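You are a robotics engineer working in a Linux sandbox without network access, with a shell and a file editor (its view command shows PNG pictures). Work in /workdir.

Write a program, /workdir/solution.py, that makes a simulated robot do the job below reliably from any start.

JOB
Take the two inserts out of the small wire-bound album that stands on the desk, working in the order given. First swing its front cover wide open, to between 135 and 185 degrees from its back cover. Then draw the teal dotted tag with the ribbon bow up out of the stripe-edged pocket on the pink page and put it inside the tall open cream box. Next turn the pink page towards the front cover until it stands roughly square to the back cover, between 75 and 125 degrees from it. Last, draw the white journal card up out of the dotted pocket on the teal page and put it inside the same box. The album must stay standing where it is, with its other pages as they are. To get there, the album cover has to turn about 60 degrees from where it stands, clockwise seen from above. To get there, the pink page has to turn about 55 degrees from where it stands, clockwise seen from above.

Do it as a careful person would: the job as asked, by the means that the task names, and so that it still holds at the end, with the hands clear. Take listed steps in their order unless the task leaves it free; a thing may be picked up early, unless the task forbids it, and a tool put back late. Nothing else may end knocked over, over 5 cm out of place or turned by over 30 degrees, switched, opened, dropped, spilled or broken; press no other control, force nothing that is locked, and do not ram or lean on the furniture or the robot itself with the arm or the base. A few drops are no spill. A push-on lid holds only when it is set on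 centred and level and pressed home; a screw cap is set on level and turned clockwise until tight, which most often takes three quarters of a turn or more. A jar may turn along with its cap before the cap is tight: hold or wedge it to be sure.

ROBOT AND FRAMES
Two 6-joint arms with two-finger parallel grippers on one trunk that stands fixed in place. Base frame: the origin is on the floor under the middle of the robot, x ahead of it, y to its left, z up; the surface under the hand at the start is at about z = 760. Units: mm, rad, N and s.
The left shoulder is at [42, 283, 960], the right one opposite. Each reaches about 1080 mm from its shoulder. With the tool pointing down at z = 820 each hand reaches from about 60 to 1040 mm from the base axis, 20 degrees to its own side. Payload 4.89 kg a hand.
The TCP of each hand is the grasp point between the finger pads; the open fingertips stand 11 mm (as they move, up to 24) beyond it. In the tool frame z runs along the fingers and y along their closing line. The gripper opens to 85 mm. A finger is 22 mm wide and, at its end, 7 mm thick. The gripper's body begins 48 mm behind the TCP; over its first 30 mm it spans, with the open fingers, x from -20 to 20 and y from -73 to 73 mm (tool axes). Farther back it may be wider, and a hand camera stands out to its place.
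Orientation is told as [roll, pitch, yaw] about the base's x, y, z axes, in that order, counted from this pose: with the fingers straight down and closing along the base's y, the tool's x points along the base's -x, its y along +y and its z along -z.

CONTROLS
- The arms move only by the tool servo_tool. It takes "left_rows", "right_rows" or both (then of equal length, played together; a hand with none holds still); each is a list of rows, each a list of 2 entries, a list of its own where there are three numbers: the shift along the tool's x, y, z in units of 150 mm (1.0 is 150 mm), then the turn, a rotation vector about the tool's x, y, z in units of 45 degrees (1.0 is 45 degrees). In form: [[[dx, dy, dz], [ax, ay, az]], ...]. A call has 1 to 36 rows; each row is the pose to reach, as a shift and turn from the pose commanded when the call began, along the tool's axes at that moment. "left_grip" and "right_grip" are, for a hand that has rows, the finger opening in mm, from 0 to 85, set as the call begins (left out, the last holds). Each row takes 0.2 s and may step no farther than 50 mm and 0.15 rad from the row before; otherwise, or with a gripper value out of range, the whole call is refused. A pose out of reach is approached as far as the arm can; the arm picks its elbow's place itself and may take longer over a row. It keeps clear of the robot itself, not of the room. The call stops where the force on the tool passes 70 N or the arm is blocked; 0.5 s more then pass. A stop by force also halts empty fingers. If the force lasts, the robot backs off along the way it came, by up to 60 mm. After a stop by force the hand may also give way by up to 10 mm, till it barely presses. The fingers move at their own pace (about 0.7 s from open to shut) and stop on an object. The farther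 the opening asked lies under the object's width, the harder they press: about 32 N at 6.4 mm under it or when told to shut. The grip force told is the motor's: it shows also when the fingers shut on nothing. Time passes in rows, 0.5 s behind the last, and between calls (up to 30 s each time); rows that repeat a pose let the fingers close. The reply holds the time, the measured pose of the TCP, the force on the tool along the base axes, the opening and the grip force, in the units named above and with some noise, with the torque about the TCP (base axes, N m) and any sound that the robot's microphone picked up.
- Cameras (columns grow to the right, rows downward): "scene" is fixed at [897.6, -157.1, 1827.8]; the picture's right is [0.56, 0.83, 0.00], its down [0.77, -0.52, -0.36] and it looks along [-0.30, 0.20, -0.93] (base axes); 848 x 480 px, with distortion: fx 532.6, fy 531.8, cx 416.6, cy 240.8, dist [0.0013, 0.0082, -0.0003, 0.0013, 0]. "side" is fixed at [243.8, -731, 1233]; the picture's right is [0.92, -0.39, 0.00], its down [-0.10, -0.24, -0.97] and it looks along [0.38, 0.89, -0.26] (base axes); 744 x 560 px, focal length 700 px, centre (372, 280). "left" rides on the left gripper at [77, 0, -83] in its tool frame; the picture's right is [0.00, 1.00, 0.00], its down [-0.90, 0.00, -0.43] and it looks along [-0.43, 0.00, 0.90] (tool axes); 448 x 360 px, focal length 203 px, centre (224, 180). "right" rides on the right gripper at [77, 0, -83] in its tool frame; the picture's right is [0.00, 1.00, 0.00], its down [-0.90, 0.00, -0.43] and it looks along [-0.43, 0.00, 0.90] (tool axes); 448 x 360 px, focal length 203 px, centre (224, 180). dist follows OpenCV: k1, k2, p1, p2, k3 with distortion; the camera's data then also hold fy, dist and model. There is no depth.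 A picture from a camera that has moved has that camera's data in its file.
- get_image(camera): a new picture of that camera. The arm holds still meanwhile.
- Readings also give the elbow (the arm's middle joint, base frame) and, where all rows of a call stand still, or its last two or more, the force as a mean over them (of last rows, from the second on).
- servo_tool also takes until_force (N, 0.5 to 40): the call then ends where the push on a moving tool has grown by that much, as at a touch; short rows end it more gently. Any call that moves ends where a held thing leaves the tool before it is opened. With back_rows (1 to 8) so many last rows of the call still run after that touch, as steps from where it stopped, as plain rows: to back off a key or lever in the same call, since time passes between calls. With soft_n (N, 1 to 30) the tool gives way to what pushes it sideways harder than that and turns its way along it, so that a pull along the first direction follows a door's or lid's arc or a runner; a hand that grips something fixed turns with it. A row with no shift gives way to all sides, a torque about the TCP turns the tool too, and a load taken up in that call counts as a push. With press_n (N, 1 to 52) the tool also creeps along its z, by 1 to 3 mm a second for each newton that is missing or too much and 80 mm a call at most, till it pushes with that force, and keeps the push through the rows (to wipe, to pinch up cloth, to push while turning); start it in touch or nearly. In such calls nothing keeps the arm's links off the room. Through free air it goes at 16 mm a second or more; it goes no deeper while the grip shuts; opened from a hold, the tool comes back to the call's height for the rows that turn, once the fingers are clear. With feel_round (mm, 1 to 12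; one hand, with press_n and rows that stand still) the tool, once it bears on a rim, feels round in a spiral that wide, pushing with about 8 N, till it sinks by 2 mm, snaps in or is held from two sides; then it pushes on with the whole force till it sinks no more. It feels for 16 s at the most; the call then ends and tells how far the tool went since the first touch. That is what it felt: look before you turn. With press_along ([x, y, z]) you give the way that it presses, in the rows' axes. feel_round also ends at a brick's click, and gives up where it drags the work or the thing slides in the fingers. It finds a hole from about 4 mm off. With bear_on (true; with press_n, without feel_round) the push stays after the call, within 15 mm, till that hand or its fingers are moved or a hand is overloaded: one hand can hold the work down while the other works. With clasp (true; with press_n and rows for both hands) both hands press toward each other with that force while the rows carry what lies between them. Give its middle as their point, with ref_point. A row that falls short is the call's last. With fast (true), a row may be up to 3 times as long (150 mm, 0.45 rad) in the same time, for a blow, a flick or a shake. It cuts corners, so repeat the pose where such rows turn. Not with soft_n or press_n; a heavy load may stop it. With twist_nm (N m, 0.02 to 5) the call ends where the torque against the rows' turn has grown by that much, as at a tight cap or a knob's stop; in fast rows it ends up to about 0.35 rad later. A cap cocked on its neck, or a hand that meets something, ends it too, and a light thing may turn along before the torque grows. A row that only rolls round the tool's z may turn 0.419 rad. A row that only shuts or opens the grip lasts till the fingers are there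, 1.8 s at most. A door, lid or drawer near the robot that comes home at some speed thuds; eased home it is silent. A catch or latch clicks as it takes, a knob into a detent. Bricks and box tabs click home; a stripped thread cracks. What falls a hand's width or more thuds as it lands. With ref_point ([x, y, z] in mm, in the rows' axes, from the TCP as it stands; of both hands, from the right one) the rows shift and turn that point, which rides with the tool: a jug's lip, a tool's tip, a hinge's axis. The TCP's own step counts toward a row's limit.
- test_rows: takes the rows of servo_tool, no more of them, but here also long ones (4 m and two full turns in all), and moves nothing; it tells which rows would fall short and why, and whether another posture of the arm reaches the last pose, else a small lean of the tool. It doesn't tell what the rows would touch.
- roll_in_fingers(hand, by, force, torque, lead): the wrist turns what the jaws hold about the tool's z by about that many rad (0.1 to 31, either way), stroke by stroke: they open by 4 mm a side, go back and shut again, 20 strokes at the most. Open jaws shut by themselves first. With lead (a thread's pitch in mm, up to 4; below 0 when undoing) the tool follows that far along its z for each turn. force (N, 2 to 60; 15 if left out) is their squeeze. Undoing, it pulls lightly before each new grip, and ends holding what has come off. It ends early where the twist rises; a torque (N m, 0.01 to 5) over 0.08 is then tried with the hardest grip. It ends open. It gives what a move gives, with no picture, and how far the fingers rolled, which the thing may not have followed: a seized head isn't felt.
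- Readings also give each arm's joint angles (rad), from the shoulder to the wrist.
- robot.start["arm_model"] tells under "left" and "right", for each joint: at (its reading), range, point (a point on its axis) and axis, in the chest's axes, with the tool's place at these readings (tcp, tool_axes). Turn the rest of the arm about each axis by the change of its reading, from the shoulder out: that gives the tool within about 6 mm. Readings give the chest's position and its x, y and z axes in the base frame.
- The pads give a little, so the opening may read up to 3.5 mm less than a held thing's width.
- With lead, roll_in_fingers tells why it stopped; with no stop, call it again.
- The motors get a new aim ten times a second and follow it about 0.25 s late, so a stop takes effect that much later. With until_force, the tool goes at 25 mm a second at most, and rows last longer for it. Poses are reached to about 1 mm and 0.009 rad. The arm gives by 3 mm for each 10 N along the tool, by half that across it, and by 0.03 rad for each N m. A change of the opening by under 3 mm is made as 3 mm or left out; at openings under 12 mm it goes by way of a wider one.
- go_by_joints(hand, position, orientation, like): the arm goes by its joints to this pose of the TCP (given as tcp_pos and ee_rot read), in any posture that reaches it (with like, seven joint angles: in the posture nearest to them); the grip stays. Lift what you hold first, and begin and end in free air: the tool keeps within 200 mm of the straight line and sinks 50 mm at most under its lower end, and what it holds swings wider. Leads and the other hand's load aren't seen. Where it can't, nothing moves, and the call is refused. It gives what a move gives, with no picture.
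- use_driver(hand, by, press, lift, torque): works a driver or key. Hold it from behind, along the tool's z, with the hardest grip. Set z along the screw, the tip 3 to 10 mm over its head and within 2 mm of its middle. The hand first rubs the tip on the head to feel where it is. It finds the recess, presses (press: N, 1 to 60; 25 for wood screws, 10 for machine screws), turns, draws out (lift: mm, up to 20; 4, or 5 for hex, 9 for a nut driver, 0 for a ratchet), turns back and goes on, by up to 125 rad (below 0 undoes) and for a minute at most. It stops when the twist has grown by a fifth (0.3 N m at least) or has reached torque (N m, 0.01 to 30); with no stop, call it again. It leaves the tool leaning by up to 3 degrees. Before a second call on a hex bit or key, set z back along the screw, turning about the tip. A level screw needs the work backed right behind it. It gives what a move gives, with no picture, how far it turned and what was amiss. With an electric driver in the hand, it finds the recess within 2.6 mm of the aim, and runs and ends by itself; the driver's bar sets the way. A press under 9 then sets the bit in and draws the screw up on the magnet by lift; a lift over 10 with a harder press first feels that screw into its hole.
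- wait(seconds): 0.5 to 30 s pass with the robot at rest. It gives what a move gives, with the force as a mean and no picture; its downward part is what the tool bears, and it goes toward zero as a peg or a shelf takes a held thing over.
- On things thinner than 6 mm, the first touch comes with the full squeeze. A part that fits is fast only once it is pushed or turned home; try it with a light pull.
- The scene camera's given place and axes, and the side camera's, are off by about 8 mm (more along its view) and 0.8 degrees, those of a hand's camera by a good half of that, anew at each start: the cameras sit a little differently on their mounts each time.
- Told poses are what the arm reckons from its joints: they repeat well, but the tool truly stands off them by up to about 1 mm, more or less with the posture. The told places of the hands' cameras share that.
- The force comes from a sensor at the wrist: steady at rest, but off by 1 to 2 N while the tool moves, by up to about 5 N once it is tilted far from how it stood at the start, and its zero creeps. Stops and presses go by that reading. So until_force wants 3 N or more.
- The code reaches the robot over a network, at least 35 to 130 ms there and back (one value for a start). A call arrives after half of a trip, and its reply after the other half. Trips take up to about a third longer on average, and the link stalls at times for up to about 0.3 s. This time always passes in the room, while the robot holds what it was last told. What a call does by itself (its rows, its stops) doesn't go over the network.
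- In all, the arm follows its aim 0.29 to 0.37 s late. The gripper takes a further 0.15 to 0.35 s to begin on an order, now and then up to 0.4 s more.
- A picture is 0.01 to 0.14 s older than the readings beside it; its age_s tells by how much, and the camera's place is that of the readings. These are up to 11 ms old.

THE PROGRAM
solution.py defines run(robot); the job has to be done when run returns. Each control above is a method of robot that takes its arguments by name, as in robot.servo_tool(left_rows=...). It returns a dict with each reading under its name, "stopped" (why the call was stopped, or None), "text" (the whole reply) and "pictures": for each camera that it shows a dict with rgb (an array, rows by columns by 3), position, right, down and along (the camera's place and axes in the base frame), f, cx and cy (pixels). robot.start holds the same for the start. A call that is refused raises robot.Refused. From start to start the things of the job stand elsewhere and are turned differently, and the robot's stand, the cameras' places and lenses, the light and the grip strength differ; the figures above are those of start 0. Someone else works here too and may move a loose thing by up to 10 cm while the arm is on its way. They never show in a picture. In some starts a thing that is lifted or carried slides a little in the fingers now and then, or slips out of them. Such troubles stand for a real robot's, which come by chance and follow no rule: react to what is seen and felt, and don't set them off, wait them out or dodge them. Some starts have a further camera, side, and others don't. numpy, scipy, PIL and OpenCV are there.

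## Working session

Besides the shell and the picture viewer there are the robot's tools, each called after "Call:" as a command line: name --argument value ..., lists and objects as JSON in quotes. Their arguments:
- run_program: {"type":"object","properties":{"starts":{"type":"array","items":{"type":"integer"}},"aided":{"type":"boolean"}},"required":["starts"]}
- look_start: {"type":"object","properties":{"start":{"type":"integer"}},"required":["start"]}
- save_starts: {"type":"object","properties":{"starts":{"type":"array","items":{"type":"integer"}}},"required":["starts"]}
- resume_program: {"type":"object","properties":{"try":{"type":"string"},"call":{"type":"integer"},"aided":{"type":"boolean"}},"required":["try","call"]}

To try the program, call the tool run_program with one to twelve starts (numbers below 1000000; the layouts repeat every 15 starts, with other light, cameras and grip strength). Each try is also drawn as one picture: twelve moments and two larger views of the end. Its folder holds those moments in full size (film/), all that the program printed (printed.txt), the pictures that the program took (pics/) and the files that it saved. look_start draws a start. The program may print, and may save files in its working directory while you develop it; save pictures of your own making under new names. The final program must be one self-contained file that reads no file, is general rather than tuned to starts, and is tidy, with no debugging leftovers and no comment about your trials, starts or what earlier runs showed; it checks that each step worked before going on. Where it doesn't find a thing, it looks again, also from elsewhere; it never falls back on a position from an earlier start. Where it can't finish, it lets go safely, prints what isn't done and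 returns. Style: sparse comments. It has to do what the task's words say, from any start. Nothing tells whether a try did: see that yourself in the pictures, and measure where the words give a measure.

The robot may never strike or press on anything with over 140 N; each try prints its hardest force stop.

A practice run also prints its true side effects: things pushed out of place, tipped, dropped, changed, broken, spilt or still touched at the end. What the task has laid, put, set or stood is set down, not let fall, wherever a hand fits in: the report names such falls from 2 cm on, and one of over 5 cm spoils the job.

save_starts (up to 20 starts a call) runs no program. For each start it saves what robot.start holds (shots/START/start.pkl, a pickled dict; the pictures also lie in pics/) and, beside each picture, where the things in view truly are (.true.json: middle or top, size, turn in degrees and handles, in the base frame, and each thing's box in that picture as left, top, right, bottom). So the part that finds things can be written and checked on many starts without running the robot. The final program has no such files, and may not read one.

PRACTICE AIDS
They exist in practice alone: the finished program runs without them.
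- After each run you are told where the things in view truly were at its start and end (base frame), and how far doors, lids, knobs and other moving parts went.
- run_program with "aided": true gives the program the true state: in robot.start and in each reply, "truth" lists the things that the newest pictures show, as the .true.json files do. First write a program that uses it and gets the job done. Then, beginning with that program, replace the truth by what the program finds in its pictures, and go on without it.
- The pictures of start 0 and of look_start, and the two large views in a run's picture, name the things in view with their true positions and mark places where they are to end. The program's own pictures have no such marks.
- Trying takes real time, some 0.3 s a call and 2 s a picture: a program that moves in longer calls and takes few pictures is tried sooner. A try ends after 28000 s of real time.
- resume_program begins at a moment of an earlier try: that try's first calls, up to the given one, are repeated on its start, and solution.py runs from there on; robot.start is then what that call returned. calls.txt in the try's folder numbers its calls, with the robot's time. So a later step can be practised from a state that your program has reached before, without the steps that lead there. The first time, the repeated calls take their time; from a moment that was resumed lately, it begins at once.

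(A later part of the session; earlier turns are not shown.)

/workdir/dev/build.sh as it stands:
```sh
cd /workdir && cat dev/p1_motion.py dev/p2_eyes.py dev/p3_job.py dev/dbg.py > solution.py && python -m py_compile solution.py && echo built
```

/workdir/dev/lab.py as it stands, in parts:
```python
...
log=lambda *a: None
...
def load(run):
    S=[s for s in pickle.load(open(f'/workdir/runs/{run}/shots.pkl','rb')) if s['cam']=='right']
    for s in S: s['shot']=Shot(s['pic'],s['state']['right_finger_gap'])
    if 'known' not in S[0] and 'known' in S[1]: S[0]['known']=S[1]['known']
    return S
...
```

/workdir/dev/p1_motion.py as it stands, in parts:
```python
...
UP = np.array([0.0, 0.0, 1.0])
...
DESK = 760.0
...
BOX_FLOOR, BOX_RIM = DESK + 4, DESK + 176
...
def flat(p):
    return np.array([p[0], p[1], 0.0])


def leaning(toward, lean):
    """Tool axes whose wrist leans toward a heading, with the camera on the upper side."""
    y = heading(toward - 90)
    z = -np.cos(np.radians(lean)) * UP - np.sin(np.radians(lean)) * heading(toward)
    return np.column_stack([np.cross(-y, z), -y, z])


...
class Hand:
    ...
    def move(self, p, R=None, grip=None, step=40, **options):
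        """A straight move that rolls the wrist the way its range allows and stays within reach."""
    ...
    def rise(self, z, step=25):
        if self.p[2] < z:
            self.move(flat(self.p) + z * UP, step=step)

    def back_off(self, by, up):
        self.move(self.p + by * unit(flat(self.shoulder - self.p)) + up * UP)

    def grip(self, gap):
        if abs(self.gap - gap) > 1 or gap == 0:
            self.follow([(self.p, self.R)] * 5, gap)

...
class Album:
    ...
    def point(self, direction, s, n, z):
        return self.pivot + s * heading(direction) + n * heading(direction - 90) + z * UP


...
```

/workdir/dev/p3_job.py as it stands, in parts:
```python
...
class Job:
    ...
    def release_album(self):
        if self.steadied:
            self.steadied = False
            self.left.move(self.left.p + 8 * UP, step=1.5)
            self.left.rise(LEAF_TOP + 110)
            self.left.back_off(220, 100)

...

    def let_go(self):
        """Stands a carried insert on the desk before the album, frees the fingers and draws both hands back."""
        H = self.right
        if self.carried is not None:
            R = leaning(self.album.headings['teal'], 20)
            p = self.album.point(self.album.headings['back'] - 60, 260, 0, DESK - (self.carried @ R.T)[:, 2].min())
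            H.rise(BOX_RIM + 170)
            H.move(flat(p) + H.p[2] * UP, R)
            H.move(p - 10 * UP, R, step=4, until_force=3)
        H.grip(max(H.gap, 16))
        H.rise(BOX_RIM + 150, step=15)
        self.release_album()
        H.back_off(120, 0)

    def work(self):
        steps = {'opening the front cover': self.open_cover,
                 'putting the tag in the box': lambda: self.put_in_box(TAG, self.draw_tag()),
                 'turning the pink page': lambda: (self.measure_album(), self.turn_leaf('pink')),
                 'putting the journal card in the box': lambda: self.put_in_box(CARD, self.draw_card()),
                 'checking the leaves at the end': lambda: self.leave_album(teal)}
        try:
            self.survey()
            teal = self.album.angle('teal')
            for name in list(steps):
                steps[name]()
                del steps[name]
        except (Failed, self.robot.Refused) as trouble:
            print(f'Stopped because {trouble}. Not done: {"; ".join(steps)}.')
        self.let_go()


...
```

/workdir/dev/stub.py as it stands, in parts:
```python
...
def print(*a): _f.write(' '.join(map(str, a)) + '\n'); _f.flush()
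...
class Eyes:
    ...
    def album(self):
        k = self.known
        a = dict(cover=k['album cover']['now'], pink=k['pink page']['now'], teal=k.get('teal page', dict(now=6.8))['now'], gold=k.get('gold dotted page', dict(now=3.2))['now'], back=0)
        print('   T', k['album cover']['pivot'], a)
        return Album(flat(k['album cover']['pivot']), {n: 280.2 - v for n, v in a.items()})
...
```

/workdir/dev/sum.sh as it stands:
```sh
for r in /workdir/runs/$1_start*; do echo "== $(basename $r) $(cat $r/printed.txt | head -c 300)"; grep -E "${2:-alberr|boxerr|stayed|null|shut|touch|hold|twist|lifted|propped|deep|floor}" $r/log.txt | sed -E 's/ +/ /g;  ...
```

```bash
cd /workdir && python - <<'E'
s=open('dev/p3_job.py').read()
a=s.index("    def let_go"); b=s.index("    def work")
s=s[:a]+'''    def let_go(self):
        """Frees both hands and draws them back; a carried insert is first stood on the desk, away from the box."""
        H = self.right
        if self.carried is not None:
            self.release_album()
            R = leaning(self.album.headings['teal'], 20)
            z = DESK - (self.carried @ R.T)[:, 2].min()
            spots = [self.album.point(self.album.headings['back'] - angle, 260, 0, z) for angle in (30, 55, 80, 105)]
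            p = max(spots, key=lambda spot: np.linalg.norm(spot - self.box.centre))
            H.rise(BOX_RIM + 180)
            H.move(flat(p) + H.p[2] * UP, R)
            H.move(p - 10 * UP, R, step=4, until_force=3)
        H.grip(max(H.gap, 16))
        H.rise(BOX_RIM + 100, step=15)
        self.release_album()
        H.back_off(120, 50)

'''+s[b:]
open('dev/p3_job.py','w').write(s)
s=open('dev/p1_motion.py').read()
s=s.replace("n=4.2,","n=4.5,")
open('dev/p1_motion.py','w').write(s)
E
sh dev/build.sh
```

```text
built
```

Call:
run_program --starts '[23,32,35,37,41,42,43,44]' --aided true

```text
start 23: the program ran to its end; ended at 232 s after 131 calls; force stops 0; side effects: none; picture: runs/029_start23/film.png
truly, at the start (base frame, mm): album cover middle [776.0, 185.0, 822.0], turned to 100.0 degrees (shut 0.0, open 194.0); dotted tag middle [840.0, 131.0, 840.0], turned -125.0 degrees; photo box middle [640.0, -17.0, 848.0], turned -49.0 degrees; pink page middle [825.0, 106.0, 820.0], turned to 45.0 degrees (shut 0.0, open 186.0); journal card middle [887.0, 51.0, 848.0], turned -86.0 degrees; lamp shade middle [900.0, 484.0, 1289.0], turned to 0.0 degrees (shut 0.0, open 360.0); metal table lamp middle [900.0, 484.0, 1081.0], turned -90.0 degrees
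truly, at the end (base frame, mm): album cover middle [813.0, 260.0, 822.0], turned to 148.7 degrees (shut 0.0, open 194.0); dotted tag middle [557.0, 73.0, 766.0], turned 51.0 degrees; photo box middle [579.0, 42.0, 848.0], turned -49.0 degrees; pink page middle [786.0, 173.0, 820.0], turned to 95.4 degrees (shut 0.0, open 186.0); journal card middle [613.0, 11.0, 766.0], turned 41.0 degrees; scrapbook layout middle [1005.0, -35.0, 913.0], turned -90.0 degrees; teal page middle [886.0, 82.0, 823.0], turned to 6.6 degrees (shut 0.0, open 182.0); gold dotted page middle [896.0, 84.0, 826.0], turned to 2.5 degrees (shut 0.0, open 178.0); scrapbook album middle [894.0, 89.0, 822.0], turned -90.0 degrees; metal table lamp middle [900.0, 484.0, 1081.0], turned -90.0 degrees; lid middle [946.0, -290.0, 856.0], turned -112.0 degrees; glue stick middle [1110.0, -10.0, 1231.0], turned -90.0 degrees; lamp shade middle [900.0, 484.0, 1289.0], turned to 0.0 degrees (shut 0.0, open 360.0); glue stick cap middle [1110.0, -10.0, 1271.0], turned -90.0 degrees; pencil middle [1100.0, 130.0, 1194.0], turned -84.0 degrees; white paint bottle middle [946.0, -290.0, 810.0], turned -112.0 degrees
truly, parts that move: album cover turns from 0 (shut) to 194 (open) degrees: 100 at the start, 100 to 148.8 on the way, 148.7 at the end; pink page turns from 0 (shut) to 186 (open) degrees: 45 at the start, 44.8 to 95.4 on the way, 95.4 at the end; lamp shade turns from 0 (shut) to 360 (open) degrees: 0 at the start, 0 to 0 on the way, 0 at the end; teal page turns from 0 (shut) to 182 (open) degrees: 6.8 at the start, 6.1 to 6.8 on the way, 6.6 at the end; gold dotted page turns from 0 (shut) to 178 (open) degrees: 3.2 at the start, 2.5 to 3.2 on the way, 2.5 at the end; buttons drawer slides from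 0 (shut) to 240 (open) mm: 0 at the start, 0 to 0 on the way, 0 at the end; gold drawer slides from 0 (shut) to 240 (open) mm: 0 at the start, 0 to 0 on the way, 0 at the end; clips drawer slides from 0 (shut) to 240 (open) mm: -0 at the start, -0 to -0 on the way, -0 at the end

start 32: the program ran to its end; ended at 227 s after 133 calls; force stops 0; side effects: none; picture: runs/029_start32/film.png
truly, at the start (base frame, mm): album cover middle [826.0, 135.0, 822.0], turned to 100.0 degrees (shut 0.0, open 194.0); dotted tag middle [890.0, 81.0, 840.0], turned -125.0 degrees; photo box middle [518.0, -291.0, 848.0], turned 124.0 degrees; pink page middle [875.0, 56.0, 820.0], turned to 45.0 degrees (shut 0.0, open 186.0); journal card middle [937.0, 1.0, 848.0], turned -86.0 degrees
truly, at the end (base frame, mm): album cover middle [863.0, 210.0, 822.0], turned to 148.8 degrees (shut 0.0, open 194.0); dotted tag middle [476.0, -273.0, 766.0], turned 43.0 degrees; photo box middle [518.0, -291.0, 848.0], turned 124.0 degrees; pink page middle [836.0, 121.0, 820.0], turned to 94.5 degrees (shut 0.0, open 186.0); journal card middle [539.0, -332.0, 766.0], turned -146.0 degrees; scrapbook layout middle [1055.0, -85.0, 913.0], turned -90.0 degrees; teal page middle [936.0, 32.0, 823.0], turned to 6.9 degrees (shut 0.0, open 182.0); gold dotted page middle [946.0, 34.0, 826.0], turned to 2.8 degrees (shut 0.0, open 178.0); scrapbook album middle [944.0, 39.0, 822.0], turned -90.0 degrees; metal table lamp middle [950.0, 434.0, 1081.0], turned -90.0 degrees; lid middle [996.0, -340.0, 856.0], turned -112.0 degrees; lamp shade middle [950.0, 434.0, 1289.0], turned to 0.0 degrees (shut 0.0, open 360.0); lamp button middle [926.0, 393.0, 789.0],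 slid to -0.0 (shut 0.0, open 4.0); white paint bottle middle [996.0, -340.0, 810.0], turned -112.0 degrees; buttons drawer middle [1221.0, -152.0, 1109.0], slid to 0.0 (shut 0.0, open 240.0); lid middle [1012.0, -386.0, 856.0], turned -80.0 degrees
truly, parts that move: album cover turns from 0 (shut) to 194 (open) degrees: 100 at the start, 100 to 148.9 on the way, 148.8 at the end; pink page turns from 0 (shut) to 186 (open) degrees: 45 at the start, 45 to 94.5 on the way, 94.5 at the end; teal page turns from 0 (shut) to 182 (open) degrees: 6.8 at the start, 6.6 to 7 on the way, 6.9 at the end; gold dotted page turns from 0 (shut) to 178 (open) degrees: 3.2 at the start, 2.8 to 3.2 on the way, 2.8 at the end; clips drawer slides from 0 (shut) to 240 (open) mm: -0 at the start, -0 to -0 on the way, -0 at the end; gold drawer slides from 0 (shut) to 240 (open) mm: 0 at the start, 0 to 0 on the way, 0 at the end; twine drawer slides from 0 (shut) to 240 (open) mm: 0 at the start, 0 to 0 on the way, 0 at the end; brads drawer slides from 0 (shut) to 240 (open) mm: -0 at the start, -0 to -0 on the way, -0 at the end

start 35: the program ran to its end; ended at 236 s after 129 calls; force stops 0; side effects: none; picture: runs/029_start35/film.png
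truly, at the start (base frame, mm): album cover middle [826.0, 135.0, 822.0], turned to 100.0 degrees (shut 0.0, open 194.0); dotted tag middle [890.0, 81.0, 840.0], turned -125.0 degrees; photo box middle [521.0, -288.0, 848.0], turned 85.0 degrees; pink page middle [875.0, 56.0, 820.0], turned to 45.0 degrees (shut 0.0, open 186.0); journal card middle [937.0, 1.0, 848.0], turned -86.0 degrees
truly, at the end (base frame, mm): album cover middle [863.0, 210.0, 822.0], turned to 148.7 degrees (shut 0.0, open 194.0); dotted tag middle [506.0, -248.0, 766.0], turned 5.0 degrees; photo box middle [521.0, -288.0, 848.0], turned 85.0 degrees; pink page middle [836.0, 122.0, 820.0], turned to 95.3 degrees (shut 0.0, open 186.0); journal card middle [514.0, -336.0, 766.0], turned -5.0 degrees; scrapbook layout middle [1055.0, -85.0, 913.0], turned -90.0 degrees; teal page middle [936.0, 32.0, 823.0], turned to 6.6 degrees (shut 0.0, open 182.0); gold dotted page middle [946.0, 34.0, 826.0], turned to 2.6 degrees (shut 0.0, open 178.0); scrapbook album middle [944.0, 39.0, 822.0], turned -90.0 degrees; metal table lamp middle [950.0, 434.0, 1081.0], turned -90.0 degrees; lid middle [996.0, -340.0, 856.0], turned -112.0 degrees; lamp shade middle [950.0, 434.0, 1289.0], turned to 0.0 degrees (shut 0.0, open 360.0); pencil middle [1150.0, 80.0, 1194.0], turned -84.0 degrees; lamp button middle [926.0, 393.0, 789.0], slid to -0.0 (shut 0.0, open 4.0); white paint bottle middle [996.0, -340.0, 810.0], turned -112.0 degrees; buttons drawer middle [1221.0, -152.0, 1109.0], slid to 0.0 (shut 0.0, open 240.0)
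truly, parts that move: album cover turns from 0 (shut) to 194 (open) degrees: 100 at the start, 100 to 148.8 on the way, 148.7 at the end; pink page turns from 0 (shut) to 186 (open) degrees: 45 at the start, 45 to 95.3 on the way, 95.3 at the end; teal page turns from 0 (shut) to 182 (open) degrees: 6.8 at the start, 6.4 to 6.8 on the way, 6.6 at the end; gold dotted page turns from 0 (shut) to 178 (open) degrees: 3.2 at the start, 2.6 to 3.2 on the way, 2.6 at the end; clips drawer slides from 0 (shut) to 240 (open) mm: -0 at the start, -0 to -0 on the way, -0 at the end; gold drawer slides from 0 (shut) to 240 (open) mm: 0 at the start, 0 to 0 on the way, 0 at the end; twine drawer slides from 0 (shut) to 240 (open) mm: 0 at the start, 0 to 0 on the way, 0 at the end; yellow drawer slides from 0 (shut) to 240 (open) mm: 0 at the start, 0 to 0 on the way, 0 at the end

start 37: the program ran to its end; ended at 178 s after 117 calls; force stops 0; side effects: none; picture: runs/029_start37/film.png
truly, at the start (base frame, mm): album cover middle [776.0, 135.0, 822.0], turned to 100.0 degrees (shut 0.0, open 194.0); dotted tag middle [840.0, 81.0, 840.0], turned -125.0 degrees; photo box middle [461.0, -75.0, 848.0], turned 89.0 degrees; pink page middle [825.0, 56.0, 820.0], turned to 45.0 degrees (shut 0.0, open 186.0); journal card middle [887.0, 1.0, 848.0], turned -86.0 degrees; lamp shade middle [900.0, 434.0, 1289.0], turned to 0.0 degrees (shut 0.0, open 360.0)
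truly, at the end (base frame, mm): album cover middle [814.0, 211.0, 822.0], turned to 150.7 degrees (shut 0.0, open 194.0); dotted tag middle [455.0, -35.0, 766.0], turned 7.0 degrees; photo box middle [461.0, -75.0, 848.0], turned 89.0 degrees; pink page middle [865.0, 39.0, 820.0], turned to 16.1 degrees (shut 0.0, open 186.0); journal card middle [892.0, 2.0, 848.0], turned -83.0 degrees; scrapbook layout middle [1005.0, -85.0, 913.0], turned -90.0 degrees; teal page middle [890.0, 32.0, 823.0], turned to 3.8 degrees (shut 0.0, open 182.0); gold dotted page middle [897.0, 34.0, 826.0], turned to 1.0 degrees (shut 0.0, open 178.0); scrapbook album middle [893.0, 38.0, 822.0], turned -89.0 degrees; metal table lamp middle [900.0, 434.0, 1081.0], turned -90.0 degrees; lid middle [946.0, -340.0, 856.0], turned -112.0 degrees; lamp shade middle [900.0, 434.0, 1289.0], turned to 0.0 degrees (shut 0.0, open 360.0); glue stick middle [1110.0, -60.0, 1231.0], turned -90.0 degrees; glue stick cap middle [1110.0, -60.0, 1271.0], turned -90.0 degrees; pencil middle [1100.0, 80.0, 1194.0], turned -84.0 degrees; lamp button middle [876.0, 393.0, 789.0], slid to -0.0 (shut 0.0, open 4.0)
truly, parts that move: album cover turns from 0 (shut) to 194 (open) degrees: 100 at the start, 100 to 150.7 on the way, 150.7 at the end; pink page turns from 0 (shut) to 186 (open) degrees: 45 at the start, 16.1 to 46.8 on the way, 16.1 at the end; lamp shade turns from 0 (shut) to 360 (open) degrees: 0 at the start, 0 to 0 on the way, 0 at the end; teal page turns from 0 (shut) to 182 (open) degrees: 6.8 at the start, 3.8 to 6.8 on the way, 3.8 at the end; gold dotted page turns from 0 (shut) to 178 (open) degrees: 3.2 at the start, 1 to 3.2 on the way, 1 at the end; gold drawer slides from 0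 (shut) to 240 (open) mm: 0 at the start, 0 to 0 on the way, 0 at the end; buttons drawer slides from 0 (shut) to 240 (open) mm: 0 at the start, 0 to 0 on the way, 0 at the end; clips drawer slides from 0 (shut) to 240 (open) mm: -0 at the start, -0 to -0 on the way, -0 at the end
Stopped because the pink leaf stands at 18 degrees. Not done: turning the pink page; putting the journal card in the box; checking the leaves at the end.

start 41: the program ran to its end; ended at 224 s after 129 calls; force stops 0; side effects: none; picture: runs/029_start41/film.png
truly, at the start (base frame, mm): album cover middle [826.0, 135.0, 822.0], turned to 100.0 degrees (shut 0.0, open 194.0); dotted tag middle [890.0, 80.0, 840.0], turned -125.0 degrees; photo box middle [566.0, -188.0, 848.0], turned 115.0 degrees; pink page middle [875.0, 55.0, 820.0], turned to 45.0 degrees (shut 0.0, open 186.0); journal card middle [937.0, 1.0, 848.0], turned -86.0 degrees
truly, at the end (base frame, mm): album cover middle [863.0, 209.0, 822.0], turned to 148.5 degrees (shut 0.0, open 194.0); dotted tag middle [534.0, -161.0, 766.0], turned 34.0 degrees; photo box middle [566.0, -188.0, 848.0], turned 115.0 degrees; pink page middle [836.0, 122.0, 820.0], turned to 95.5 degrees (shut 0.0, open 186.0); journal card middle [546.0, -146.0, 766.0], turned 26.0 degrees; scrapbook layout middle [1055.0, -85.0, 913.0], turned -90.0 degrees; teal page middle [936.0, 32.0, 823.0], turned to 6.9 degrees (shut 0.0, open 182.0); gold dotted page middle [946.0, 34.0, 826.0], turned to 2.7 degrees (shut 0.0, open 178.0); scrapbook album middle [944.0, 38.0, 822.0], turned -90.0 degrees; metal table lamp middle [950.0, 434.0, 1081.0], turned -90.0 degrees; lid middle [996.0, -340.0, 856.0],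 turned -112.0 degrees; lamp shade middle [950.0, 434.0, 1289.0], turned to 0.0 degrees (shut 0.0, open 360.0); glue stick middle [1160.0, -60.0, 1231.0], turned -90.0 degrees; glue stick cap middle [1160.0, -60.0, 1271.0], turned -90.0 degrees; pencil middle [1150.0, 80.0, 1194.0], turned -84.0 degrees; lamp button middle [926.0, 393.0, 789.0], slid to -0.0 (shut 0.0, open 4.0)
truly, parts that move: album cover turns from 0 (shut) to 194 (open) degrees: 100 at the start, 100 to 148.6 on the way, 148.5 at the end; pink page turns from 0 (shut) to 186 (open) degrees: 45 at the start, 45 to 95.5 on the way, 95.5 at the end; teal page turns from 0 (shut) to 182 (open) degrees: 6.8 at the start, 6.3 to 7 on the way, 6.9 at the end; gold dotted page turns from 0 (shut) to 178 (open) degrees: 3.2 at the start, 2.7 to 3.2 on the way, 2.7 at the end; clips drawer slides from 0 (shut) to 240 (open) mm: -0 at the start, -0 to -0 on the way, -0 at the end; gold drawer slides from 0 (shut) to 240 (open) mm: 0 at the start, 0 to 0 on the way, 0 at the end; twine drawer slides from 0 (shut) to 240 (open) mm: 0 at the start, 0 to 0 on the way, 0 at the end; brads drawer slides from 0 (shut) to 240 (open) mm: -0 at the start, -0 to -0 on the way, -0 at the end

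start 42: the program ran to its end; ended at 227 s after 131 calls; force stops 0; side effects: none; picture: runs/029_start42/film.png
truly, at the start (base frame, mm): album cover middle [826.0, 135.0, 822.0], turned to 100.0 degrees (shut 0.0, open 194.0); dotted tag middle [890.0, 80.0, 840.0], turned -125.0 degrees; photo box middle [520.0, -195.0, 848.0], turned 138.0 degrees; pink page middle [875.0, 55.0, 820.0], turned to 45.0 degrees (shut 0.0, open 186.0); journal card middle [937.0, 1.0, 848.0], turned -86.0 degrees
truly, at the end (base frame, mm): album cover middle [863.0, 210.0, 822.0], turned to 149.0 degrees (shut 0.0, open 194.0); dotted tag middle [503.0, -156.0, 765.0], turned -140.0 degrees; photo box middle [520.0, -195.0, 848.0], turned 138.0 degrees; pink page middle [836.0, 123.0, 820.0], turned to 95.6 degrees (shut 0.0, open 186.0); journal card middle [556.0, -224.0, 766.0], turned -132.0 degrees; scrapbook layout middle [1055.0, -85.0, 913.0], turned -90.0 degrees; teal page middle [937.0, 32.0, 823.0], turned to 6.2 degrees (shut 0.0, open 182.0); gold dotted page middle [946.0, 34.0, 826.0], turned to 2.7 degrees (shut 0.0, open 178.0); scrapbook album middle [944.0, 38.0, 822.0], turned -90.0 degrees; metal table lamp middle [950.0, 434.0, 1081.0], turned -90.0 degrees; lid middle [996.0, -340.0, 856.0], turned -112.0 degrees; glue stick middle [1160.0, -60.0, 1231.0], turned -90.0 degrees; lamp shade middle [950.0, 434.0, 1289.0], turned to 0.0 degrees (shut 0.0, open 360.0); glue stick cap middle [1160.0, -60.0, 1271.0], turned -90.0 degrees; pencil middle [1150.0, 80.0, 1194.0], turned -84.0 degrees; white paint bottle middle [996.0, -340.0, 810.0], turned -112.0 degrees
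truly, parts that move: album cover turns from 0 (shut) to 194 (open) degrees: 100 at the start, 100 to 149.2 on the way, 149 at the end; pink page turns from 0 (shut) to 186 (open) degrees: 45 at the start, 44.9 to 95.6 on the way, 95.6 at the end; teal page turns from 0 (shut) to 182 (open) degrees: 6.8 at the start, 6.2 to 6.8 on the way, 6.2 at the end; gold dotted page turns from 0 (shut) to 178 (open) degrees: 3.2 at the start, 2.7 to 3.2 on the way, 2.7 at the end; clips drawer slides from 0 (shut) to 240 (open) mm: -0 at the start, -0 to -0 on the way, -0 at the end; gold drawer slides from 0 (shut) to 240 (open) mm: 0 at the start, 0 to 0 on the way, 0 at the end; twine drawer slides from 0 (shut) to 240 (open) mm: 0 at the start, 0 to 0 on the way, 0 at the end; brads drawer slides from 0 (shut) to 240 (open) mm: -0 at the start, -0 to -0 on the way, -0 at the end

start 43: the program ran to its end; ended at 278 s after 158 calls; force stops 0; side effects: none; picture: runs/029_start43/film.png
truly, at the start (base frame, mm): album cover middle [876.0, 135.0, 822.0], turned to 100.0 degrees (shut 0.0, open 194.0); dotted tag middle [940.0, 80.0, 840.0], turned -125.0 degrees; photo box middle [563.0, -116.0, 848.0], turned 82.0 degrees; pink page middle [925.0, 55.0, 820.0], turned to 45.0 degrees (shut 0.0, open 186.0); journal card middle [987.0, 1.0, 848.0], turned -86.0 degrees
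truly, at the end (base frame, mm): album cover middle [912.0, 208.0, 822.0], turned to 147.7 degrees (shut 0.0, open 194.0); dotted tag middle [550.0, -75.0, 766.0], turned 1.0 degrees; photo box middle [563.0, -116.0, 848.0], turned 82.0 degrees; pink page middle [886.0, 122.0, 820.0], turned to 94.8 degrees (shut 0.0, open 186.0); journal card middle [565.0, -72.0, 766.0], turned -8.0 degrees; scrapbook layout middle [1105.0, -85.0, 913.0], turned -90.0 degrees; teal page middle [985.0, 31.0, 823.0], turned to 7.4 degrees (shut 0.0, open 182.0); gold dotted page middle [997.0, 34.0, 826.0], turned to 2.5 degrees (shut 0.0, open 178.0); metal table lamp middle [1000.0, 434.0, 1081.0], turned -90.0 degrees; scrapbook album middle [995.0, 38.0, 822.0], turned -90.0 degrees; lamp shade middle [1000.0, 434.0, 1289.0], turned to 0.0 degrees (shut 0.0, open 360.0); lid middle [1046.0, -340.0, 856.0], turned -112.0 degrees; glue stick middle [1210.0, -60.0, 1231.0], turned -90.0 degrees; lamp button middle [976.0, 393.0, 789.0], slid to -0.0 (shut 0.0, open 4.0); blank chipboard tag middle [838.0, -390.0, 764.0], turned -87.0 degrees; white paint bottle middle [1046.0, -340.0, 810.0], turned -112.0 degrees
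truly, parts that move: album cover turns from 0 (shut) to 194 (open) degrees: 100 at the start, 100 to 148.3 on the way, 147.7 at the end; pink page turns from 0 (shut) to 186 (open) degrees: 45 at the start, 44.8 to 94.8 on the way, 94.8 at the end; teal page turns from 0 (shut) to 182 (open) degrees: 6.8 at the start, 6.7 to 15.3 on the way, 7.4 at the end; gold dotted page turns from 0 (shut) to 178 (open) degrees: 3.2 at the start, 2.5 to 3.2 on the way, 2.5 at the end; clips drawer slides from 0 (shut) to 240 (open) mm: -0 at the start, -0 to -0 on the way, -0 at the end; gold drawer slides from 0 (shut) to 240 (open) mm: 0 at the start, 0 to 0 on the way, 0 at the end; twine drawer slides from 0 (shut) to 240 (open) mm: 0 at the start, 0 to 0 on the way, 0 at the end; brads drawer slides from 0 (shut) to 240 (open) mm: -0 at the start, -0 to -0 on the way, -0 at the end

start 44: the program ran to its end; ended at 260 s after 146 calls; force stops 0; side effects: none; picture: runs/029_start44/film.png
truly, at the start (base frame, mm): album cover middle [876.0, 135.0, 822.0], turned to 100.0 degrees (shut 0.0, open 194.0); dotted tag middle [940.0, 81.0, 840.0], turned -125.0 degrees; photo box middle [540.0, -431.0, 848.0], turned 95.0 degrees; pink page middle [925.0, 56.0, 820.0], turned to 45.0 degrees (shut 0.0, open 186.0); journal card middle [987.0, 1.0, 848.0], turned -86.0 degrees
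truly, at the end (base frame, mm): album cover middle [913.0, 210.0, 822.0], turned to 148.7 degrees (shut 0.0, open 194.0); dotted tag middle [521.0, -394.0, 766.0], turned 14.0 degrees; photo box middle [540.0, -432.0, 848.0], turned 95.0 degrees; pink page middle [886.0, 123.0, 820.0], turned to 95.7 degrees (shut 0.0, open 186.0); journal card middle [539.0, -478.0, 766.0], turned 5.0 degrees; teal page middle [985.0, 32.0, 823.0], turned to 7.8 degrees (shut 0.0, open 182.0); scrapbook layout middle [1105.0, -85.0, 913.0], turned -90.0 degrees; gold dotted page middle [997.0, 34.0, 826.0], turned to 2.3 degrees (shut 0.0, open 178.0); scrapbook album middle [995.0, 39.0, 822.0], turned -90.0 degrees; metal table lamp middle [1000.0, 434.0, 1081.0], turned -90.0 degrees; lamp shade middle [1000.0, 434.0, 1289.0], turned to 0.0 degrees (shut 0.0, open 360.0); lid middle [1046.0, -340.0, 856.0], turned -112.0 degrees; glue stick middle [1210.0, -60.0, 1231.0], turned -90.0 degrees; lamp button middle [976.0, 393.0, 789.0], slid to -0.0 (shut 0.0, open 4.0); white paint bottle middle [1046.0, -340.0, 810.0], turned -112.0 degrees; blank chipboard tag middle [838.0, -390.0, 764.0], turned -87.0 degrees
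truly, parts that move: album cover turns from 0 (shut) to 194 (open) degrees: 100 at the start, 100 to 149.1 on the way, 148.7 at the end; pink page turns from 0 (shut) to 186 (open) degrees: 45 at the start, 45 to 95.7 on the way, 95.7 at the end; teal page turns from 0 (shut) to 182 (open) degrees: 6.8 at the start, 6.4 to 15.6 on the way, 7.8 at the end; gold dotted page turns from 0 (shut) to 178 (open) degrees: 3.2 at the start, 2.3 to 3.2 on the way, 2.3 at the end; clips drawer slides from 0 (shut) to 240 (open) mm: -0 at the start, -0 to -0 on the way, -0 at the end; gold drawer slides from 0 (shut) to 240 (open) mm: 0 at the start, 0 to 0 on the way, 0 at the end; twine drawer slides from 0 (shut) to 240 (open) mm: 0 at the start, 0 to 0 on the way, 0 at the end; brads drawer slides from 0 (shut) to 240 (open) mm: -0 at the start, -0 to -0 on the way, -0 at the end
```

```bash
cd /workdir && grep -E "^rough|^fine|album t|alberr" runs/029_start37/log.txt | tail -24; sed -n '58,84p' runs/029_start37/calls.txt | tr '\n' ';'; echo; grep -E "boxerr|rim|stayed" runs/029_start23/log.txt | tr '\n' '|'
```

```text
rough [876. 127.] [0.34 0.48 0.34 0.6 ]
fine [0.63 0.44 0.49 0.46 0.58]
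   album t 65.9 [877.1 130.7] 280.6 [150.1  45.3   7.1   2.9]
   alberr [0.1 0.7] [-0.   0.1 -0.   0.4] lat [ 0.2 -0.1]
rough [882. 116.] [0.36 0.47 0.18 0.52]
fine [0.61 0.39 0.57 0.59 0.56]
   album t 121.3 [878.  126.3] 280.8 [152.5  18.8   6.7   2.7]
   alberr [ 2.  -3.7] [-1.3 -0.3  0.2  0.6] lat [-2.  -2.4]
rough [873. 131.] [0.5  0.52 0.12 0.53]
fine [0.6  0.44 0.64 0.58 0.56]
   album t 133.3 [876.7 130.6] 280.7 [151.4  17.8   6.    2.4]
   alberr [0.7 0.6] [-0.3  0.2  0.3  0.5] lat [-1.  -1.7]
rough [872. 131.] [0.44 0.49 0.11 0.54]
fine [0.61 0.44 0.6  0.59 0.56]
   album t 145.2 [877.3 129.2] 280.5 [151.4  17.8   5.6   2.1]
   alberr [ 1.3 -0.8] [-0.5 -0.1  0.1  0.3] lat [-1.2 -1.6]
rough [872. 129.] [0.46 0.47 0.11 0.53]
fine [0.6  0.45 0.64 0.56 0.55]
   album t 157.2 [876.8 129.3] 280.7 [151.6  17.6   5.6   2.1]
   alberr [ 0.8 -0.7] [-0.6  0.   0.1  0.5] lat [-0.9 -1.1]
rough [872. 134.] [0.48 0.51 0.11 0.54]
fine [0.59 0.41 0.59 0.55 0.55]
   album t 169.2 [877.4 126.9] 280.7 [152.1  17.7   5.1   1.8]
   alberr [ 1.4 -3.1] [-1.1 -0.3  0.2  0.5] lat [-1.3 -1.6]
58 101.4 s servo_tool;59 102.6 s wait;60 106.2 s servo_tool;61 107.3 s wait;62 108.2 s servo_tool;63 109.4 s wait;64 111.3 s servo_tool;65 114.2 s servo_tool;66 114.3 s get_image;67 118.4 s servo_tool;68 118.5 s get_image;69 119.8 s servo_tool;70 119.9 s get_image;71 121.3 s servo_tool;72 121.4 s get_image;73 123.6 s servo_tool;74 124.7 s servo_tool;75 126.5 s servo_tool;76 128.1 s servo_tool;77 130.6 s servo_tool;78 130.7 s get_image;79 132.0 s servo_tool;80 132.0 s get_image;81 133.3 s servo_tool;82 133.4 s get_image;83 135.8 s servo_tool;84 136.9 s servo_tool;
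rim [640. -17.] 131.0 0.66|   boxerr [ 61. -59.] 0.0 at [579.0, 42.0, 848.0]|rim [579.  43.] 131.0 0.65|   boxerr [0. 1.] 0.0 at [579.0, 42.0, 848.0]|rim [579.  41.] 131.5 0.39|   boxerr [ 0. -1.] 0.5 at [579.0, 42.0, 848.0]|stayed [0. 1.] 0.37|rim [579.  42.] 131.5 0.62|   boxerr [0. 0.] 0.5 at [579.0, 42.0, 848.0]|stayed [1. 0.] 0.36|
```

```bash
cd /workdir && grep -E "room|slide tag|after" runs/029_start37/log.txt | cut -c1-150; ls runs/029_start37/film; python - <<'E'
exec(open('/workdir/dev/lab.py').read())
S=load('029_start37')
for s in S[12:22]: print(s['tag'],s['state']['t'],[t['now'] for t in s['state']['truth'] if t['name']=='pink page'],s['state']['right_tcp_pos'],s['state']['right_joint angles'] if 'right_joint angles' in s['state'] else [v for k,v in s['state'].items() if 'right_joint' in k],s['state']['stopped'])
E
```

```text
   slide tag pinched t 79.3 [-13.  -1.  76.] foot 776.0 tilt 1 z 911.2 gap 3.6 [1.2, 2.0, -0.2] 
   slide tag lifted t 84.4 [-13.   0.  76.] foot 886.0 tilt 1 z 1022.8 gap 3.6 [0.7, 0.9, -0.8] 
   slide tag check t 85.9 [-14.   0.  76.] foot 984.0 tilt 1 z 1120.0 gap 3.6 [0.3, 0.8, -1.1] 
room 9.9 roll 0.37
   slide tag check t 90.5 [-13.  -1.  76.] foot 976.0 tilt 5 z 1114.3 gap 3.6 [0.3, -0.5, -0.3] 
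room 9.9 roll 0.36
   slide tag check t 109.4 [-18.  -2.  77.] foot 764.0 tilt 9 z 907.4 gap 3.2 [0.3, -0.6, 2.8] 
   after [('dotted tag', [455.0, -35.0, 766.0], 90), ('photo box', [461.0, -75.0, 848.0], 0), ('journal card', [888.0, 1.0, 848.0], 1)]
00_0s.png
01_13s.png
02_32s.png
03_45s.png
04_61s.png
05_72s.png
06_90s.png
07_107s.png
08_121s.png
09_136s.png
10_161s.png
11_178s.png
measure_album12 62.2 [45.0] [717.3, 52.0, 1002.6] [0.367, 0.553, 0.0, 1.541, 2.751, 1.272, 2.398] None
measure_album13 64.5 [45.0] [776.2, -20.4, 996.8] [0.173, 0.613, 0.0, 1.443, 2.555, 0.976, 2.204] None
measure_album14 65.9 [44.9] [863.3, -44.5, 996.0] [0.126, 0.869, 0.0, 0.855, 1.894, 0.963, 1.895] None
measure_box15 90.5 [18.1] [600.9, -64.8, 1114.3] [0.325, 0.707, 0.0, 0.634, 0.826, 1.447, 0.33] None
box_stayed16 95.2 [18.1] [468.6, -78.6, 1059.1] [0.374, 0.346, 0.0, 1.333, 1.175, 1.426, 0.356] None
after17 114.2 [18.0] [468.3, -78.9, 1113.5] [0.374, 0.339, 0.0, 1.204, 1.038, 1.426, 0.356] None
measure_album18 118.4 [18.0] [717.1, 49.9, 1001.6] [0.363, 0.552, 0.0, 1.545, 2.749, 1.272, 2.4] None
measure_album19 119.8 [18.0] [778.1, -22.4, 996.9] [0.171, 0.614, 0.0, 1.436, 2.541, 0.979, 2.196] None
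measure_album20 121.3 [17.9] [863.0, -46.7, 995.0] [0.122, 0.864, 0.0, 0.867, 1.902, 0.96, 1.904] None
measure_album21 130.6 [17.5] [718.5, 46.3, 1002.9] [0.358, 0.548, 0.0, 1.548, 2.747, 1.269, 2.4] None
```

View /workdir/runs/029_start37/film.png

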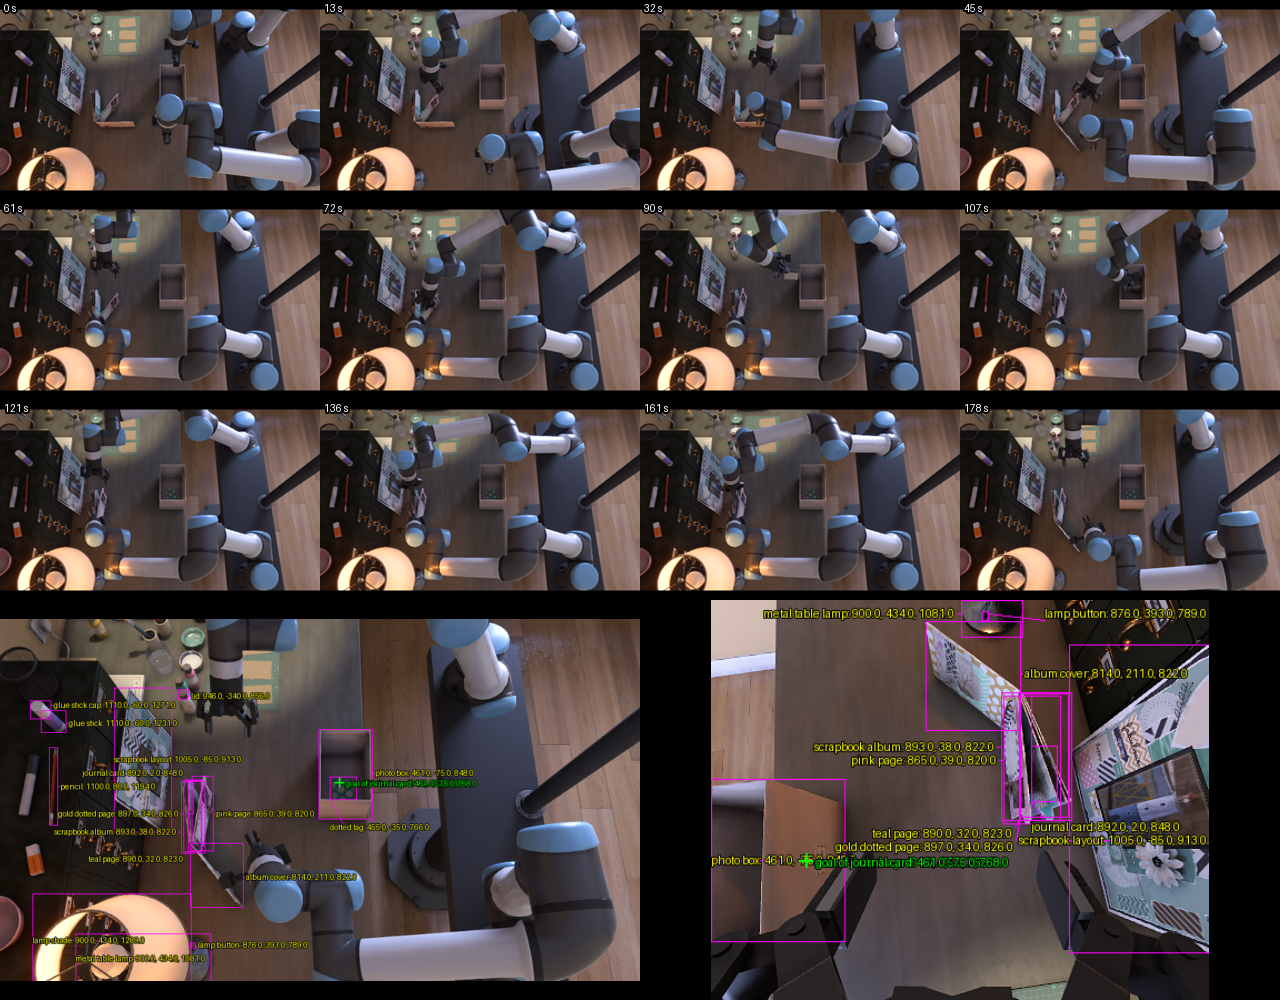

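```bash
cd /workdir && grep -A9 "tag twist" runs/029_start37/log.txt | cut -c1-150; sed -n '40,57p' runs/029_start37/calls.txt | tr '\n' ';'; echo; sh dev/sum.sh 029 "null|shut|touch|twist|left the" | cut -c1-420
```

```text
tag twist 0 give 0.0
shut 0 3.6 [ 0.4 -0.1 -0.8]
null 0.3
   slide tag pinched t 79.3 [-13.  -1.  76.] foot 776.0 tilt 1 z 911.2 gap 3.6 [1.2, 2.0, -0.2] 
   slide tag lifted t 84.4 [-13.   0.  76.] foot 886.0 tilt 1 z 1022.8 gap 3.6 [0.7, 0.9, -0.8] 
   slide tag check t 85.9 [-14.   0.  76.] foot 984.0 tilt 1 z 1120.0 gap 3.6 [0.3, 0.8, -1.1] 
room 9.9 roll 0.37
rim [460. -75.] 89.5 0.57
   boxerr [-1.  0.] 0.5 at [461.0, -75.0, 848.0]
   slide tag check t 90.5 [-13.  -1.  76.] foot 976.0 tilt 5 z 1114.3 gap 3.6 [0.3, -0.5, -0.3] 
40 64.5 s servo_tool;41 64.6 s get_image;42 65.9 s servo_tool;43 65.9 s get_image;44 69.2 s servo_tool;45 70.3 s servo_tool;46 72.2 s servo_tool;47 74.7 s servo_tool;48 75.8 s wait;49 78.1 s servo_tool;50 79.3 s wait;51 84.4 s servo_tool;52 85.9 s servo_tool;53 90.5 s servo_tool;54 90.5 s get_image;55 92.3 s servo_tool;56 95.2 s servo_tool;57 95.3 s get_image;
== 029_start23 
tag twist 0 give 0.0|shut 0 3.4 [-0.1 0.7 -0.4]|null 0.45|card twist 0 give 0.0|shut 0 1.1 [ 0.5 0.3 -0.3]|null -0.51|null -0.32|
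== 029_start32 
tag twist 0 give 0.0|shut 0 3.1 [-0.1 0.1 0.1]|null 1.75|null 0.22|card twist 0 give 0.5|shut 0 1.2 [0.7 0.9 0.3]|null 1.1|null 0.65|null -0.03|
== 029_start35 
tag twist 0 give 0.0|shut 0 3.1 [-0.5 0.5 -0.4]|null 0.56|card twist 0 give 0.5|shut 0 1.2 [0.8 0.3 0.3]|null 0.13|null 0.58|
== 029_start37 Stopped because the pink leaf stands at 18 degrees. Not done: turning the pink page; putting the journal card in the box; checking the leaves at the end.
tag twist 0 give 0.0|shut 0 3.6 [ 0.4 -0.1 -0.8]|null 0.3|
== 029_start41 
tag twist 0 give 0.0|shut 0 3.2 [-0.2 0.4 -0.6]|null -0.19|card twist 0 give 0.5|shut 0 1.2 [ 1. 0. -0.2]|null 0.08|null -0.35|
== 029_start42 
tag twist 0 give 0.0|shut 0 3.0 [-0.7 0.4 0.6]|null 0.92|null 0.66|card twist 0 give 0.5|shut 0 1.1 [0.4 0.6 0.1]|null -0.01|null 0.29|
== 029_start43 
tag twist 0 give 0.0|shut 0 3.2 [ 0.1 0.8 -0.1]|null 0.5|card twist 14 give 8.0|shut 0 1.9 [-0.2 0.6 0.6]|shut 0 1.3 [-0.3 0.4 0.2]|null 0.17|null -0.19|
== 029_start44 
tag twist 0 give 0.0|shut 0 3.7 [-0.6 0. 0. ]|null -0.27|card twist 14 give 8.5|shut 0 2.8 [-0.6 0.8 0.1]|shut 0 1.2 [ 0.1 -0. -0.2]|null -0.3|null 0.16|
```

```bash
cd /workdir && cat > solution.py <<'E'
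def run(robot):
    for k in range(3):
        r = robot.start if k == 0 else robot.wait(seconds=0.5)
        print(r['t'], r['right_tcp_pos'], [(t['name'], t.get('now'), t['centre']) for t in r.get('truth', []) if t['name'] in ('pink page', 'dotted tag')])
E
```

```text
(no output)
```

Call:
resume_program --try "029_start37" --call 51 --aided true

```text
start 37: the program ran to its end; ended at 87 s after 2 calls; force stops 0; side effects: album is still touched; album gold is still touched; album teal is still touched; album pink is still touched; dotted tag is still touched; picture: runs/030_start37/film.png
truly, at the start (base frame, mm): album cover middle [776.0, 135.0, 822.0], turned to 100.0 degrees (shut 0.0, open 194.0); dotted tag middle [840.0, 81.0, 840.0], turned -125.0 degrees; photo box middle [461.0, -75.0, 848.0], turned 89.0 degrees; pink page middle [825.0, 56.0, 820.0], turned to 45.0 degrees (shut 0.0, open 186.0); journal card middle [887.0, 1.0, 848.0], turned -86.0 degrees; lamp shade middle [900.0, 434.0, 1289.0], turned to 0.0 degrees (shut 0.0, open 360.0)
truly, at the end (base frame, mm): album cover middle [814.0, 211.0, 823.0], turned to 150.6 degrees (shut 0.0, open 194.0); dotted tag middle [837.0, 81.0, 951.0], turned -125.0 degrees; photo box middle [461.0, -75.0, 848.0], turned 89.0 degrees; pink page middle [863.0, 39.0, 820.0], turned to 18.1 degrees (shut 0.0, open 186.0); journal card middle [887.0, 1.0, 848.0], turned -86.0 degrees; scrapbook album middle [893.0, 38.0, 823.0], turned -89.0 degrees; gold dotted page middle [895.0, 34.0, 826.0], turned to 2.9 degrees (shut 0.0, open 178.0); teal page middle [886.0, 32.0, 824.0], turned to 6.5 degrees (shut 0.0, open 182.0); scrapbook layout middle [1005.0, -85.0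, 913.0], turned -90.0 degrees; purple drawer middle [1171.0, 173.0, 908.0], slid to 0.0 (shut 0.0, open 240.0); lamp button middle [876.0, 393.0, 789.0], slid to -0.0 (shut 0.0, open 4.0); twine drawer middle [1171.0, 11.0, 908.0], slid to 0.0 (shut 0.0, open 240.0); white drawer middle [1171.0, 173.0, 808.0], slid to 0.0 (shut 0.0, open 240.0); yellow drawer middle [1171.0, 173.0, 1009.0], slid to 0.0 (shut 0.0, open 240.0); metal table lamp middle [900.0, 434.0, 1081.0], turned -90.0 degrees; tickets drawer middle [1171.0, 11.0, 808.0], slid to 0.0 (shut 0.0, open 240.0)
truly, parts that move: album cover turns from 0 (shut) to 194 (open) degrees: 100 at the start, 100 to 150.6 on the way, 150.6 at the end; pink page turns from 0 (shut) to 186 (open) degrees: 45 at the start, 18.1 to 46.8 on the way, 18.1 at the end; lamp shade turns from 0 (shut) to 360 (open) degrees: 0 at the start, 0 to 0 on the way, 0 at the end; teal page turns from 0 (shut) to 182 (open) degrees: 6.8 at the start, 6.5 to 6.8 on the way, 6.5 at the end; gold dotted page turns from 0 (shut) to 178 (open) degrees: 3.2 at the start, 2.9 to 3.2 on the way, 2.9 at the end; gold drawer slides from 0 (shut) to 240 (open) mm: 0 at the start, 0 to 0 on the way, 0 at the end; buttons drawer slides from 0 (shut) to 240 (open) mm: 0 at the start, 0 to 0 on the way, 0 at the end; clips drawer slides from 0 (shut) to 240 (open) mm: -0 at the start, -0 to -0 on the way, -0 at the end
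84.4 [820.6, 57.1, 1022.8] [('dotted tag', None, [837.0, 81.0, 951.0]), ('pink page', 45.1, [823.0, 55.0, 821.0])]
85.5 [820.7, 57.2, 1022.6] [('dotted tag', None, [837.0, 81.0, 951.0]), ('pink page', 35.6, [836.0, 47.0, 821.0])]
86.6 [820.7, 57.2, 1022.7] [('dotted tag', None, [837.0, 81.0, 951.0]), ('pink page', 18.1, [863.0, 39.0, 820.0])]
```

```bash
cd /workdir && python - <<'E'
exec(open('/workdir/dev/lab.py').read())
for run in ['029_start37','029_start23','029_start42','029_start44','028_start24','028_start29']:
    S=load(run); print(run, [l.strip() for l in open(f'runs/{run}/log.txt') if l.startswith('hold')])
    for s in [S[i] for i in (11,12,14,15,17,20,23,-4) if i<len(S)]:
        st=s['state']; T={t['name']:t for t in st['truth']}
        g=lambda n,k:T[n][k] if n in T else None
        print('  ',s['tag'][:9],st['t'],st['left_tcp_pos'],st['left_contact_force'],st['left_ft_torque'],'piv',g('album cover','pivot'),g('pink page','pivot'),'pink',g('pink page','now'),g('pink page','foot_top_z'),g('album cover','foot_top_z'))
print(T['pink page'])
E
```

```text
029_start37 ['hold [-0.3  0.1 -0.6]']Traceback (most recent call last):
  File "<stdin>", line 7, in <module>
  File "<stdin>", line 6, in <lambda>
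KeyError: 'foot_top_z'
```

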